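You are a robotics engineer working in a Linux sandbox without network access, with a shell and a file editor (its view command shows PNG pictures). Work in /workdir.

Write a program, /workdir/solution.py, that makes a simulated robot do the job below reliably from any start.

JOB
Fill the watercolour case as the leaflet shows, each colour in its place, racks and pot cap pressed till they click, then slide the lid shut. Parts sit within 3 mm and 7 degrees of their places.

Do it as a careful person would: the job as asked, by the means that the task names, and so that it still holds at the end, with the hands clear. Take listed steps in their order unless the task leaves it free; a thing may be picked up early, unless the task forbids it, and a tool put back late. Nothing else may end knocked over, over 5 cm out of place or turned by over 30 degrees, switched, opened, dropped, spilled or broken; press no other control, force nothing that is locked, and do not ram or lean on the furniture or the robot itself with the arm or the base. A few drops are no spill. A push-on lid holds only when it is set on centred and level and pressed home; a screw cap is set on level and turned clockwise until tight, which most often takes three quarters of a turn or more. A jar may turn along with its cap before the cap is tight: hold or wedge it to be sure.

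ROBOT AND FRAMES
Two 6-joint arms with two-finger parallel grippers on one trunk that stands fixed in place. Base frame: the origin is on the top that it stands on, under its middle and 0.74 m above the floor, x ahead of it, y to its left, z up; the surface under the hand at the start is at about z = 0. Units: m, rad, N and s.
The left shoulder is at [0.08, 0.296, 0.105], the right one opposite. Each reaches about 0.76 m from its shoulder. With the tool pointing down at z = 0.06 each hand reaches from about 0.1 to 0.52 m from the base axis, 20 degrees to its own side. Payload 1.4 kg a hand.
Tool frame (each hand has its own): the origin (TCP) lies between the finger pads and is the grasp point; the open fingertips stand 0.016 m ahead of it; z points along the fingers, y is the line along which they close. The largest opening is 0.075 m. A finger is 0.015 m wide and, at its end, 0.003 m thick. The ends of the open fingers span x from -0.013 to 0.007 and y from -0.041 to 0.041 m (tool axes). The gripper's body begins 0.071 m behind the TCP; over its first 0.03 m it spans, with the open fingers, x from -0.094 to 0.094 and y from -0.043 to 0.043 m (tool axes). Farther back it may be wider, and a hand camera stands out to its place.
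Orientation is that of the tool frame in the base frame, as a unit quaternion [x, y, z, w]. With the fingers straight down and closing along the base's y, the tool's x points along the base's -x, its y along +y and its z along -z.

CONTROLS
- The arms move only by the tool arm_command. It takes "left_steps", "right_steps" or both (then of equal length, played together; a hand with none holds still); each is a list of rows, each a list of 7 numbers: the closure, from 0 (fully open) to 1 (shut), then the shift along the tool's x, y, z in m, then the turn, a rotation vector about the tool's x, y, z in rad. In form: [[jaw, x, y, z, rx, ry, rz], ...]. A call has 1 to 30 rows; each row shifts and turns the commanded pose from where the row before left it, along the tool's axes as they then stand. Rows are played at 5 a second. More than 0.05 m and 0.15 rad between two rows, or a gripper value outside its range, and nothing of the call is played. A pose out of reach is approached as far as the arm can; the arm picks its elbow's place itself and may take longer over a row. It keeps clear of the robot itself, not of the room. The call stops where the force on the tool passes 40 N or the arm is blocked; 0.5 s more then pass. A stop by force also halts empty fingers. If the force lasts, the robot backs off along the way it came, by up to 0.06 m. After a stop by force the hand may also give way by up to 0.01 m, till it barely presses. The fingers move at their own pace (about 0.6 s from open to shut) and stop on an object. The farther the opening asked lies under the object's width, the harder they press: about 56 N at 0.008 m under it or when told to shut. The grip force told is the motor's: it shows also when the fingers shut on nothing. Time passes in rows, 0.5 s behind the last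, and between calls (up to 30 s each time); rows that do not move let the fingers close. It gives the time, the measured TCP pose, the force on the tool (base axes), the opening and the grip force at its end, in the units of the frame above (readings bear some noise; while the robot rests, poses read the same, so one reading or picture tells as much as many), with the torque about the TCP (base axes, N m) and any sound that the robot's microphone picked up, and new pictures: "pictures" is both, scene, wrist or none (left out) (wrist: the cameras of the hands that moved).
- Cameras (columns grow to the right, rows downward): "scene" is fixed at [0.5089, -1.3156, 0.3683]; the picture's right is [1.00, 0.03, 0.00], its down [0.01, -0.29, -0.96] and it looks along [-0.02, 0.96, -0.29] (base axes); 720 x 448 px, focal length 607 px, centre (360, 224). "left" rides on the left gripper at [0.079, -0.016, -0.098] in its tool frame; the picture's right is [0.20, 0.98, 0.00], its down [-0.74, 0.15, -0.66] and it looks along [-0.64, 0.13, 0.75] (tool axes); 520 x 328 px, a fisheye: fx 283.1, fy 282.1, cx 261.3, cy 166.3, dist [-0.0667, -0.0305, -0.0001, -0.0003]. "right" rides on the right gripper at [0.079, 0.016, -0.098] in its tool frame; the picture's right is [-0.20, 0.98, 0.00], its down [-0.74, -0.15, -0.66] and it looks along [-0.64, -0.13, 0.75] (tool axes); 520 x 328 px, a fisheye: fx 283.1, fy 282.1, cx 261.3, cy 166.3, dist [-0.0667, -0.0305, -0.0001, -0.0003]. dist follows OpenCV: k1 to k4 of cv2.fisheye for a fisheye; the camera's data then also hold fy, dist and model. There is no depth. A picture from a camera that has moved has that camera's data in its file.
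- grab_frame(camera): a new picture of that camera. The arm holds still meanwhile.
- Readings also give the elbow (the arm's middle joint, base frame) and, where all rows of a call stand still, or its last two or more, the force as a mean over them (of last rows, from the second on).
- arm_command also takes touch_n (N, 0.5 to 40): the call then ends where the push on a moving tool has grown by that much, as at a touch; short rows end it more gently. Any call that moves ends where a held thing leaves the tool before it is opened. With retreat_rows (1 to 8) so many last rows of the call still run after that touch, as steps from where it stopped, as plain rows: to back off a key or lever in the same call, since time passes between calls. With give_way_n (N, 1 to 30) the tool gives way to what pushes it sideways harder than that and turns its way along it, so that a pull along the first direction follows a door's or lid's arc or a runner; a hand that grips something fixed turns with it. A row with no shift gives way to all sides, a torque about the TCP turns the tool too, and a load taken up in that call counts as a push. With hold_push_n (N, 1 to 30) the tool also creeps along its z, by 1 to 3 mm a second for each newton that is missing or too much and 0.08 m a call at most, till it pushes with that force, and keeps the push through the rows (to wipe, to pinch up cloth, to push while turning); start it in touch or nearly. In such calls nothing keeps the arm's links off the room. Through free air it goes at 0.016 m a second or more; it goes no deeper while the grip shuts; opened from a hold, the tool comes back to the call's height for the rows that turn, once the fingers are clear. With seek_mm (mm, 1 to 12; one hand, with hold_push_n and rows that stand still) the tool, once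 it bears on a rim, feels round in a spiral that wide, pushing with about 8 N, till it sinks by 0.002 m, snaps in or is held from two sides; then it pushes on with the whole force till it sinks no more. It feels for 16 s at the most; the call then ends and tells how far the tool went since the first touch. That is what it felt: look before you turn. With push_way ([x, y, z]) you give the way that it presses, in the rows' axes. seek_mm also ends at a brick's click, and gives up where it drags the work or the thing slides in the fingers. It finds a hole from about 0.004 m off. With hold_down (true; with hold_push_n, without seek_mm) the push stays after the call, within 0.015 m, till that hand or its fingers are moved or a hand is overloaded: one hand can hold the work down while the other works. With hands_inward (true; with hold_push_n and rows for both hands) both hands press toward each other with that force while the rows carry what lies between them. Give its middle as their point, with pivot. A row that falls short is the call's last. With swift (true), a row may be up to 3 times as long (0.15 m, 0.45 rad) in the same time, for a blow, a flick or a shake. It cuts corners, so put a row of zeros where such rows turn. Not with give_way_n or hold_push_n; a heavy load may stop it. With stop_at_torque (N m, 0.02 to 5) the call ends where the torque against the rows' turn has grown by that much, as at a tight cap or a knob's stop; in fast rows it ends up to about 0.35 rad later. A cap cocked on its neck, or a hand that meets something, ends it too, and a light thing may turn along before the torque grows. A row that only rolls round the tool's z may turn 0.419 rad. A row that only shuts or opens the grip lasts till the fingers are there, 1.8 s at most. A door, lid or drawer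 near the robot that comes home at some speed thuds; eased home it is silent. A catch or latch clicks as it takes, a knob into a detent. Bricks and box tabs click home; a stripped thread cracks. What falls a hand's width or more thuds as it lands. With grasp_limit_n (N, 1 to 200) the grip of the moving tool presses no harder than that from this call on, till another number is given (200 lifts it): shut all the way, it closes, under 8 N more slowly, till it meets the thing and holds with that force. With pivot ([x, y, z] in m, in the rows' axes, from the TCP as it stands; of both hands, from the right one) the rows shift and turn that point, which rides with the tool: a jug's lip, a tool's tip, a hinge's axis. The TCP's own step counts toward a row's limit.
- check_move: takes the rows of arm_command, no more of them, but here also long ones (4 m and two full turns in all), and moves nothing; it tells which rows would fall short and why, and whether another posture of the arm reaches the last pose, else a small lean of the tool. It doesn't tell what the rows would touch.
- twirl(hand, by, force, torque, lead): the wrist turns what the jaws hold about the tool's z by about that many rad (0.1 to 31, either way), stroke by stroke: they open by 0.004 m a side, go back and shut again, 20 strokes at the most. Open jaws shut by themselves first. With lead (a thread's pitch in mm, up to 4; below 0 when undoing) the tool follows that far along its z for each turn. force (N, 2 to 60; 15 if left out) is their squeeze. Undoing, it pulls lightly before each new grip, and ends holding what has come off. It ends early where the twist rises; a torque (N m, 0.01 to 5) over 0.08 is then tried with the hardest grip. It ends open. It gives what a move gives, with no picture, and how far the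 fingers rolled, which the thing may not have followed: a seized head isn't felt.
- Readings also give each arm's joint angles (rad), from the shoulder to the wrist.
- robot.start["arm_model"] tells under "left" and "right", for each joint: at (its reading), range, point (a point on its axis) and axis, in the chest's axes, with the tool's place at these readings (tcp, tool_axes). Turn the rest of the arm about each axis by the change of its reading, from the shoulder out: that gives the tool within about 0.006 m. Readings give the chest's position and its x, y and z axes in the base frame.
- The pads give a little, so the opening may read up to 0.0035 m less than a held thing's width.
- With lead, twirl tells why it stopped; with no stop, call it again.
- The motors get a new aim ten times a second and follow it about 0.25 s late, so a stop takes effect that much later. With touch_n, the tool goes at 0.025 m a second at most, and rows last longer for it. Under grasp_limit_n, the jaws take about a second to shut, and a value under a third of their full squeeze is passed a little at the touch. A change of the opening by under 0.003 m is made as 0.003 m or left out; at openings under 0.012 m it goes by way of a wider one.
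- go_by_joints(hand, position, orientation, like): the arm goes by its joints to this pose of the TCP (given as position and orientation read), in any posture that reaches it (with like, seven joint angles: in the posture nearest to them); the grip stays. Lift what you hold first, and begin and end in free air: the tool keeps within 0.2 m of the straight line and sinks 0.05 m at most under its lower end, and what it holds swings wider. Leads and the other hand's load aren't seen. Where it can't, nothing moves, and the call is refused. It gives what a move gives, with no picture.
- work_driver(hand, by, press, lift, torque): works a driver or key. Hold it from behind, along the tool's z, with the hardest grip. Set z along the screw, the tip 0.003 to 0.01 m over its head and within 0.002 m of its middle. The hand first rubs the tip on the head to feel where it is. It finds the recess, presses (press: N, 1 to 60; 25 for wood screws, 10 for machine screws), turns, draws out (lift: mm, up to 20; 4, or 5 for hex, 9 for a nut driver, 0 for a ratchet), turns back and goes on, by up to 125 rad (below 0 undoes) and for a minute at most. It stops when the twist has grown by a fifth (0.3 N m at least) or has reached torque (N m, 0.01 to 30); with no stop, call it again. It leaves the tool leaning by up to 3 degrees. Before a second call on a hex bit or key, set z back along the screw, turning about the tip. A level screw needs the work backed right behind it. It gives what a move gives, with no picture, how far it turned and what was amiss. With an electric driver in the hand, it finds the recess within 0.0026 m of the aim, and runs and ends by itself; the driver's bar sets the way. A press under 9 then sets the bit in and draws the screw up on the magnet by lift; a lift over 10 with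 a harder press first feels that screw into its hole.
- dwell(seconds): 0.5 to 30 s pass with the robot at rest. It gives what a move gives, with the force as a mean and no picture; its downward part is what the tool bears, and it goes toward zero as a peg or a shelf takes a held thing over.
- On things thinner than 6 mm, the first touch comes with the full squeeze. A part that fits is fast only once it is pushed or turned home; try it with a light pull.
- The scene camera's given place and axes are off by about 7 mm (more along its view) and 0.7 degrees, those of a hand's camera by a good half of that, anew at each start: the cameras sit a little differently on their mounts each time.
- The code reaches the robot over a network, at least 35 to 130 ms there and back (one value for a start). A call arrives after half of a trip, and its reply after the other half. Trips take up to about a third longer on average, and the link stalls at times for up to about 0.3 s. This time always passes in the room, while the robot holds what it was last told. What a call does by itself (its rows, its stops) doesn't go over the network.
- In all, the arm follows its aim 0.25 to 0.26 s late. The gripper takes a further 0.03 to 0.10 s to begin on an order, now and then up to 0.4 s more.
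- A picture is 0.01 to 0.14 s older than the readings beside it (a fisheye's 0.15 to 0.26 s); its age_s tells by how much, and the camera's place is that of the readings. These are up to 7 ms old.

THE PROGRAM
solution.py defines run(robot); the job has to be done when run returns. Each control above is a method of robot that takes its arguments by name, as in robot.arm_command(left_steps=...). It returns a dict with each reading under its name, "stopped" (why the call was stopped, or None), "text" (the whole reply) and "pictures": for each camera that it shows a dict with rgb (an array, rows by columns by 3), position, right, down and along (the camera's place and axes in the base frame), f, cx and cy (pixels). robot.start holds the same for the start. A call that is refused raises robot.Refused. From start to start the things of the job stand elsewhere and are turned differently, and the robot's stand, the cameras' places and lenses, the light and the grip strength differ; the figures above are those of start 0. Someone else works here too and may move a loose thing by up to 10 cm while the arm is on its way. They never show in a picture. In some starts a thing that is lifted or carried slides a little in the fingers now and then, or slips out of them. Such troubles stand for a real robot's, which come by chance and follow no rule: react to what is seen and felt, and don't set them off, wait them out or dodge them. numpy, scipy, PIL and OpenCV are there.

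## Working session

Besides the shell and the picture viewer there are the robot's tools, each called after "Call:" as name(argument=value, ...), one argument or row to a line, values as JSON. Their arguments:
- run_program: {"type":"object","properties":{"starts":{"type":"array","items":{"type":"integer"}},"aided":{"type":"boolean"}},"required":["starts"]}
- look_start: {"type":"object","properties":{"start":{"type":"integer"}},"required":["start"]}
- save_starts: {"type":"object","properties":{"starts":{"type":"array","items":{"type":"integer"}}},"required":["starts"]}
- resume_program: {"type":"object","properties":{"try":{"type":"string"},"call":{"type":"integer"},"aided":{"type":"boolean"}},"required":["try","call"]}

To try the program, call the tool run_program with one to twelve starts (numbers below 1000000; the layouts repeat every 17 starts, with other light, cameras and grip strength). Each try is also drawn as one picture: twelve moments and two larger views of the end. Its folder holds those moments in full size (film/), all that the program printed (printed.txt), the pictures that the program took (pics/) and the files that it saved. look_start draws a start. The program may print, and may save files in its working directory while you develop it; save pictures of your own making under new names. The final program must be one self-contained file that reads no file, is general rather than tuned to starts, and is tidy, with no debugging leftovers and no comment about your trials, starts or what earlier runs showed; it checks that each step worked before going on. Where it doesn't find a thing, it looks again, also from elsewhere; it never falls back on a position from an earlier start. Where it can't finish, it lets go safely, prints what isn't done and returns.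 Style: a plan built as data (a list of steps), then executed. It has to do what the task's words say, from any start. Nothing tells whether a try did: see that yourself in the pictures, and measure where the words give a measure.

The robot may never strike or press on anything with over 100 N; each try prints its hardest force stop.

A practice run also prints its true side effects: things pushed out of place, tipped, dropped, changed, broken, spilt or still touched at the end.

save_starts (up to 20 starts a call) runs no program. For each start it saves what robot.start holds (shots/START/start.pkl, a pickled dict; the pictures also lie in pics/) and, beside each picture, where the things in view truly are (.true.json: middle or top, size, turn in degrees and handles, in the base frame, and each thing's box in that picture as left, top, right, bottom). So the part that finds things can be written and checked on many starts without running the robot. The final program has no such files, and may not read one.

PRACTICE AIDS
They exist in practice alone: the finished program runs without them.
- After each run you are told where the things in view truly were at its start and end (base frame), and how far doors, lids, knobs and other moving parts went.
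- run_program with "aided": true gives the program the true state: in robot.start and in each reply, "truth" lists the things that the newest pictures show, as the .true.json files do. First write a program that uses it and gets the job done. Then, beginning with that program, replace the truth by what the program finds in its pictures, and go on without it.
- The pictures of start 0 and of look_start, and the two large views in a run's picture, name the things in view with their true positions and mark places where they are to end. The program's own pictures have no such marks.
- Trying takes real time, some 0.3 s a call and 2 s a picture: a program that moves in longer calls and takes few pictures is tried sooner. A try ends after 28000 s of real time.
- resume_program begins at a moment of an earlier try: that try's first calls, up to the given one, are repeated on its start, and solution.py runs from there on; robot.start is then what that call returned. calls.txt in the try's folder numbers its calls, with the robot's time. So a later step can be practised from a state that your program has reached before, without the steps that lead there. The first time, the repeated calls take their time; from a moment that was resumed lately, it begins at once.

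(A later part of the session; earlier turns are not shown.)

View /workdir/pics/b.png

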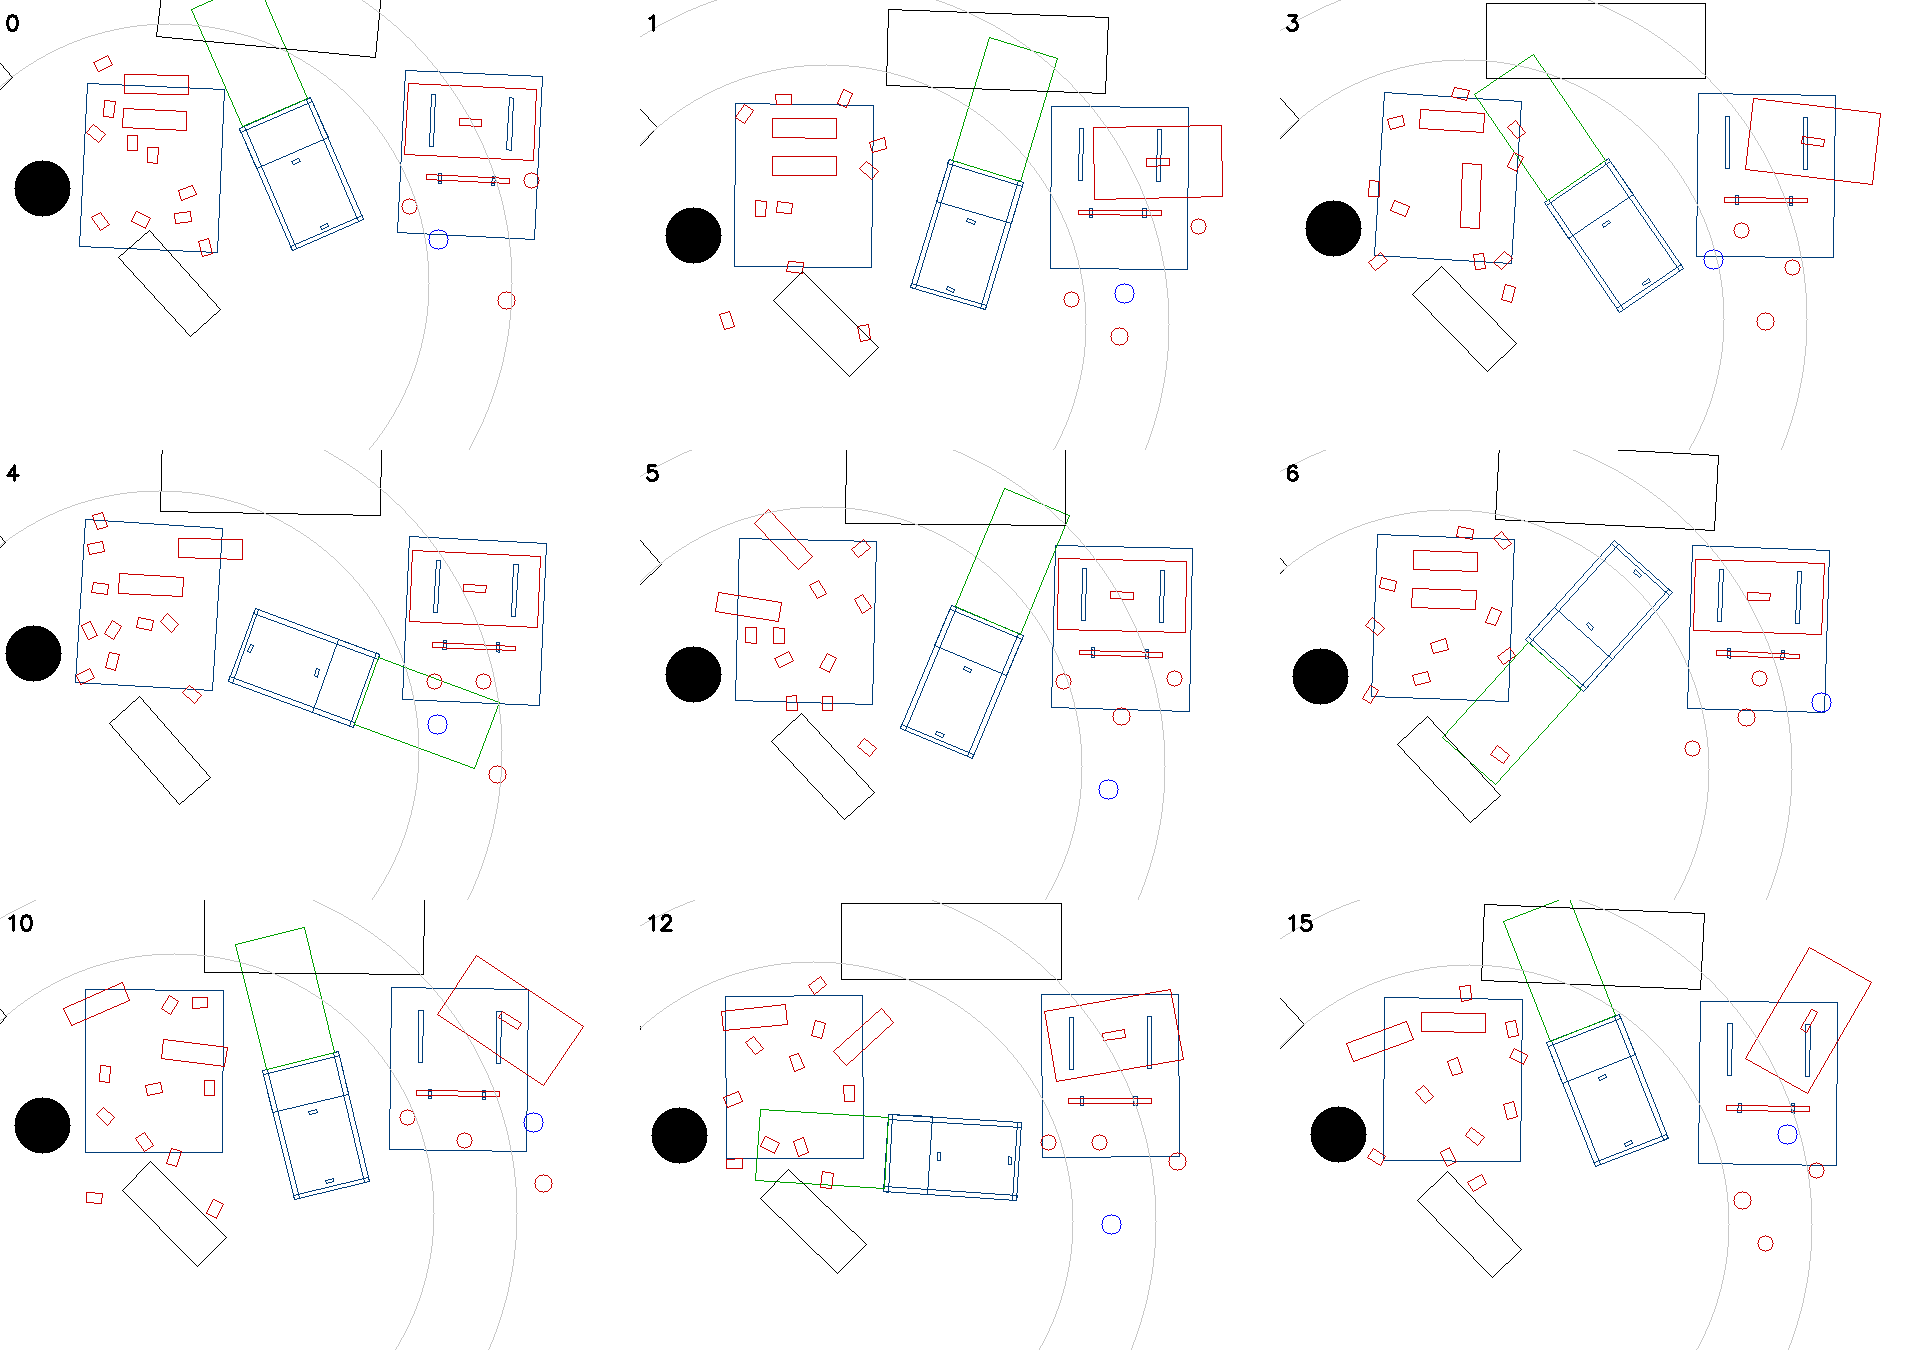

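```bash
cd /workdir && cat > t50.py <<'E'
from t19 import *
import json
for s,name in [(1,'brown'),(3,'teal'),(3,'brush'),(5,'purple'),(6,'cap'),(6,'brush'),(10,'brown'),(10,'cap'),(12,'red'),(15,'cap'),(16,'well'),(16,'cap')]+[(s,'lid') for s in (0,1,3,4,5,6,7,10,12,14,15,16)]:
    room,arms=getroom(s)
    for p,seat in seats(room):
        if name in (p.colour,p.kind.name) and not (name=='well' and norm(p.middle-arms[0].root)<.7):
            out=[]
            for a in arms:
                c,_=grasp_costs(room,a,p,p.T,room.boxes([p]),True); out.append('%s r=%.3f n=%d min %.1f'%(a.name[0],norm((p.middle-a.root)[:2]),np.isfinite(c).sum(),c.min()))
            B=inv(room.boards[1].T)@p.T; a=arms[-1]
            print(s,name,out,'board',(B[:3,3]/MM).round(),'yaw %.0f'%(yaw_of(B)/DEG),'up',B[:2,2].round(2),'off radial %.0f'%(wrap(yaw_of(p.T)-np.arctan2(*(p.middle-a.root)[1::-1]),np.pi)/DEG),'root',((p.middle-a.root)[:2]/MM).round() if p.kind.name=='pan' else (apply(inv(room.boards[1].T),a.root)[:2]/MM).round())
            break
        p.T,p.seat=room.case.T@seat,seat
E
python t50.py
```

```text
1 brown ['r r=0.076 n=0 min inf'] board [-283.  489.   -0.] yaw 101 up [-0. -0.] off radial 24 root [ 40. -64.]
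3 teal ['r r=0.112 n=2 min 1.3'] board [-172.  549.    4.] yaw 97 up [-0.37  0.  ] off radial -69 root [96. 58.]
3 brush ['r r=0.623 n=9 min 1.0'] board [-47.  -0.  14.] yaw -90 up [0.   0.01] off radial -22 root [-283.  577.]
5 purple ['r r=0.120 n=2 min 0.8'] board [-158.  564.    6.] yaw 91 up [-0.41 -0.04] off radial -86 root [88. 81.]
6 cap ['r r=0.727 n=0 min inf'] board [-136. -125.    6.] yaw -45 up [0.01 0.02] off radial 33 root [-290.  585.]
6 brush ['r r=0.634 n=10 min 1.0'] board [-49.  -1.  15.] yaw -91 up [-0.   -0.04] off radial -23 root [-290.  585.]
10 brown ['r r=0.079 n=0 min inf'] board [-275.  466.   -0.] yaw 64 up [-0.  0.] off radial -33 root [ 62. -49.]
10 cap ['r r=0.713 n=0 min inf'] board [-100. -144.    2.] yaw -43 up [ 0.01 -0.13] off radial 32 root [-285.  544.]
12 red ['r r=0.084 n=0 min inf'] board [-198.  546.    0.] yaw 82 up [ 0.   -0.01] off radial -80 root [76. 37.]
15 cap ['r r=0.635 n=0 min inf'] board [-98. -38.   7.] yaw -46 up [0.02 0.03] off radial 28 root [-278.  572.]
16 well ['r r=0.750 n=0 min inf'] board [ -64. -142.    1.] yaw -43 up [ 0.   -0.24] off radial 29 root [-298.  568.]
16 cap ['r r=0.665 n=1 min 1.6'] board [-161.  -83.    8.] yaw -47 up [-0.19  0.04] off radial 31 root [-298.  568.]
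0 lid ['r r=0.656 n=3 min 1.4'] board [63.  1. 15.] yaw 90 up [-0.  0.] off radial -31 root [-274.  564.]
1 lid ['r r=0.710 n=0 min inf'] board [ 50. -73.  15.] yaw 92 up [-0.  0.] off radial -25 root [-266.  563.]
3 lid ['r r=0.753 n=0 min inf'] board [ 67. -89.  13.] yaw 84 up [ 0.   -0.09] off radial -34 root [-283.  577.]
4 lid ['r r=0.681 n=1 min 2.0'] board [62.  2. 15.] yaw 90 up [-0.  0.] off radial -30 root [-275.  594.]
5 lid ['r r=0.663 n=2 min 1.4'] board [63.  2. 14.] yaw 90 up [-0.  0.] off radial -31 root [-280.  569.]
6 lid ['r r=0.682 n=0 min inf'] board [63.  2. 14.] yaw 90 up [0. 0.] off radial -31 root [-290.  585.]
7 lid ['l r=0.968 n=0 min inf', 'r r=0.465 n=16 min 0.1'] board [104. -77.  12.] yaw 114 up [0.02 0.01] off radial -26 root [-251.  225.]
10 lid ['r r=0.745 n=0 min inf'] board [ 96. -97.  13.] yaw 57 up [ 0.   -0.08] off radial -64 root [-285.  544.]
12 lid ['r r=0.679 n=2 min 1.4'] board [78. -7. 15.] yaw 100 up [0.   0.01] off radial -22 root [-278.  572.]
14 lid ['r r=0.556 n=8 min 0.5'] board [129. -72.  11.] yaw -1 up [0.11 0.01] off radial 39 root [-296.  286.]
15 lid ['r r=0.761 n=0 min inf'] board [121. -76.  14.] yaw -29 up [0.09 0.01] off radial 29 root [-278.  572.]
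16 lid ['r r=0.672 n=1 min 2.0'] board [62.  1. 15.] yaw 90 up [0.   0.01] off radial -32 root [-298.  568.]
```

```bash
cd /workdir
cat > t51.py <<'E'
from t19 import *
for s,name in [(3,'teal'),(5,'purple'),(3,'brush'),(5,'lid')]:
    room,arms=getroom(s)
    for p,seat in seats(room):
        if name in (p.colour,p.kind.name):
            a=arms[0];G=GRASPS[p.kind.name];c,w=grasp_costs(room,a,p,p.T,room.boxes([p]),True)
            for k in np.nonzero(np.isfinite(c))[0]: print(s,name,k,'%.1f'%c[k],'dir in part',G[k].T[:3,2].round(2),'w',G[k].width,'shut tilt %.0f'%(np.arccos(-G[k].shut[2,2])/DEG))
            sp=free_spots(room,p,arms);print('spots',[apply(inv(room.bench),x)[:2].round(2) for x in sp])
            for x in sp[:2]:
                print([np.isfinite(grasp_costs(room,a,p,pose(x)@rot_z(y)@p.kind.rests[0],room.boxes([p]),False)[0]+c).sum() for y in np.arange(4)*np.pi/4])
            break
        p.T,p.seat=room.case.T@seat,seat
E
./build.sh; python t51.py
```

```text
3 teal 139 1.3 dir in part [-0.   -0.79 -0.61] w 0.02 shut tilt 52
3 teal 140 1.8 dir in part [-0.   -0.87 -0.5 ] w 0.02 shut tilt 60
spots [array([-0.15,  0.36]), array([-0.15,  0.21]), array([-0.45,  0.51]), array([-0.09,  0.06])]
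[np.int64(0), np.int64(0), np.int64(0), np.int64(0)]
[np.int64(0), np.int64(0), np.int64(0), np.int64(0)]
5 purple 139 0.8 dir in part [-0.   -0.79 -0.61] w 0.02 shut tilt 52
5 purple 140 1.2 dir in part [-0.   -0.87 -0.5 ] w 0.02 shut tilt 60
spots [array([-0.15,  0.12]), array([-0.12,  0.36]), array([-0.45, -0.12]), array([-0.45,  0.51])]
[np.int64(0), np.int64(0), np.int64(0), np.int64(0)]
[np.int64(0), np.int64(0), np.int64(0), np.int64(0)]
3 brush 1 1.4 dir in part [ 0.71  0.   -0.71] w 0.009000000000000001 shut tilt 45
3 brush 2 1.0 dir in part [ 0.61  0.   -0.79] w 0.009000000000000001 shut tilt 38
3 brush 16 2.0 dir in part [ 0.71  0.   -0.71] w 0.009000000000000001 shut tilt 45
3 brush 17 1.6 dir in part [ 0.61  0.   -0.79] w 0.009000000000000001 shut tilt 38
3 brush 31 1.8 dir in part [ 0.71  0.   -0.71] w 0.009000000000000001 shut tilt 45
3 brush 32 2.3 dir in part [ 0.61  0.   -0.79] w 0.009000000000000001 shut tilt 38
3 brush 46 3.1 dir in part [ 0.71  0.   -0.71] w 0.009000000000000001 shut tilt 45
3 brush 47 2.7 dir in part [ 0.61  0.   -0.79] w 0.009000000000000001 shut tilt 38
3 brush 48 2.4 dir in part [ 0.5   0.   -0.87] w 0.009000000000000001 shut tilt 30
spots [array([-0.18,  0.33]), array([-0.48, -0.27]), array([-0.48,  0.48]), array([-0.24,  0.27])]
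[np.int64(0), np.int64(0), np.int64(0), np.int64(0)]
[np.int64(0), np.int64(0), np.int64(0), np.int64(0)]
5 lid 0 1.4 dir in part [ 0.79  0.   -0.61] w 0.014 shut tilt 52
5 lid 2 2.0 dir in part [ 0.78  0.16 -0.61] w 0.014 shut tilt 52
spots []
```

```bash
cd /workdir && ls && wc -l src/*.py && cat build.sh && cat dev.py
```

```text
bak
base.py
build.sh
cal.pkl
cal0.pkl
cal1.pkl
cal10.pkl
cal11.pkl
cal12.pkl
cal13.pkl
cal14.pkl
cal15.pkl
cal16.pkl
cal2.pkl
cal3.pkl
cal4.pkl
cal5.pkl
cal6.pkl
cal7.pkl
cal8.pkl
cal9.pkl
chk2.pkl
chk3.pkl
dbg.py
dbg2.py
dev.py
dl.py
ex6.py
fake.py
fr.pkl
fr0.pkl
fr17.pkl
fr34.pkl
holds.pkl
lib.py
lst.py
mp.py
o1
o2
old
pics
room0.pkl
room1.pkl
room10.pkl
room11.pkl
room12.pkl
room13.pkl
room14.pkl
room15.pkl
room16.pkl
room2.pkl
room3.pkl
room4.pkl
room5.pkl
room6.pkl
room7.pkl
room8.pkl
room9.pkl
runs
shots
solution.py
src
start0
survey.pkl
t10.py
t15.py
t18.py
t19.py
t20.py
t21.py
t22.py
t23.py
t24.py
t25.py
t26.py
t27.py
t28.py
t29.py
t30.py
t31.py
t32.py
t33.py
t34.py
t35.py
t36.py
t37.py
t38.py
t39.py
t40.py
t41.py
t42.py
t43.py
t44.py
t45.py
t46.py
t47.py
t48.py
t49.py
t50.py
t51.py
t7.py
vw.py
x1.py
x10.py
x11.py
x12.py
x13.py
x14.py
x15.py
x16.py
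x17.py
x18.py
x19.py
x2.py
x3.py
x4.py
x5.py
x6.py
x7.py
x8.py
x9.py
   236 src/a_geometry.py
   430 src/b_vision.py
   127 src/c_scene.py
   185 src/d_arm.py
    92 src/e_calibration.py
   141 src/f_parts.py
   161 src/g_room.py
    91 src/h_survey.py
   105 src/i_find.py
   143 src/j_grasps.py
    91 src/j_slides.py
   341 src/k_worker.py
    13 src/l_plan.py
  2156 total
#!/bin/bash
# build.sh [extra files]: lib.py = all of src; solution.py = src + extras
cd /workdir; cat src/*.py > lib.py; cat src/*.py "$@" > solution.py


# ================================================================ development harness
import pickle, io, glob as _glob, traceback, time as _time
np.set_printoptions(precision=1, suppress=True, linewidth=200)
QUIET = False
class Spy:
    def __init__(s, robot, count=0):
        s.robot, s.count, s.log, s.start, s.Refused, s.views = robot, count, [], robot.start, robot.Refused, []
    def __getattr__(s, name):
        def call(**k):
            s.count += 1
            r = getattr(s.robot, name)(**k)
            s.log.append((s.count, name, {a: b for a, b in k.items() if 'steps' not in a}, {a: b for a, b in r.items() if a != 'pictures'}))
            extra = [l for l in r['text'].split('\n') if not l.startswith(('left_', 'right_', 'chest', 'clock')) and 'joints allow' not in l]
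            if name != 'grab_frame' and extra: note('  >>', ' | '.join(extra)[:300])
            return r
        return call
SPY = None
LINES = []
def note(*items):
    def show(x):
        if isinstance(x, np.ndarray) and x.shape == (6,): return '[%.1f %.1f %.1f | %.1f %.1f %.1f]' % (*(x[:3] / MM), *(x[3:] / DEG))
        return str(x)
    line = ' '.join([str(SPY.count if SPY else '')] + [show(x) for x in items])
    LINES.append(line)
    if not QUIET: print(line)
def _shared():
    out = {n: v for n, v in globals().items() if isinstance(v, (type, Kind, type(note))) and getattr(v, '__module__', None) == note.__module__}
    out['SPY'] = SPY
    return out
def dump(obj, path):
    names = {id(v): n for n, v in _shared().items() if v is not None}
    class P(pickle.Pickler):
        def persistent_id(s, o): return names.get(id(o))
    with open(path, 'wb') as f: P(f).dump(obj)
def undump(path):
    class U(pickle.Unpickler):
        def persistent_load(s, n): return globals()[n]
    with open(path, 'rb') as f: return U(f).load()
def checkpoint(w, name):
    dump((SPY.count, w), f'ck_{name}.pkl'); note('CHECKPOINT', name)
_look = Room.look
def _spied_look(room, arm):
    v = _look(room, arm)
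    if SPY is not None and room.case is not None:
        SPY.views.append(dict(call=SPY.count, rgb=v.rgb, T=v.T, tool=v.tool, gap=v.gap, arm=arm.name, blocked=np.packbits(v.blocked), gain=v.gain, focal=v.focal, centre=v.centre, dist=v.dist,
                              case=room.case.T, parts=[(p.kind.name, p.T, p.colour) for p in room.parts], hold=arm.hold, held=arm.held and arm.held.kind.name))
    return v
Room.look = _spied_look
def run(robot):
    global SPY
    SPY = Spy(robot)
    try:
        if RESUME:
            SPY.count, w = undump(_glob.glob('/workdir/runs/%s*/ck_%s.pkl' % RESUME)[0])
        else:
            w = Worker(SPY)
        experiment(w)
    except Exception:
        print(" | ".join(l.strip() for l in traceback.format_exc(limit=-4).split("\n")[1:] if "~" not in l and "^" not in l)[-600:])
    finally:
        pickle.dump(dict(log=SPY.log, views=SPY.views), open('log.pkl', 'wb')); open('notes.txt', 'w').write('\n'.join(LINES) + '\n')
def pick(w, name, colour=None, k=0):
    return [p for p in w.room.parts if p.kind.name == name and (colour is None or p.colour == colour)][k]
def truth(name, near=None):
    """the true place of a thing in the case's frame (mm), from the latest reply that lists both"""
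    L = [e[3]['truth'] for e in SPY.log if e[3].get('truth')]
    if not L: return None
    cases = [t for l in L for t in l if t['name'] == 'watercolour case']
    if not cases: return None
    C = flat(*cases[-1]['centre'][:2], cases[-1]['yaw'] * DEG)
    out = [(apply(inv(C), np.array(t['centre'])) / MM, wrap(t['yaw'] - cases[-1]['yaw'], 180), t['tilt']) for t in L[-1] if name in t['name']]
    if near is not None: out = sorted(out, key=lambda o: norm(o[0][:2] - np.array(near)[:2]))[:1]
    return ' '.join('T(%.1f %.1f %.1f y%d t%d)' % (*(o[0] - (0 if near is None else np.array(near))), o[1], o[2]) for o in out)
```

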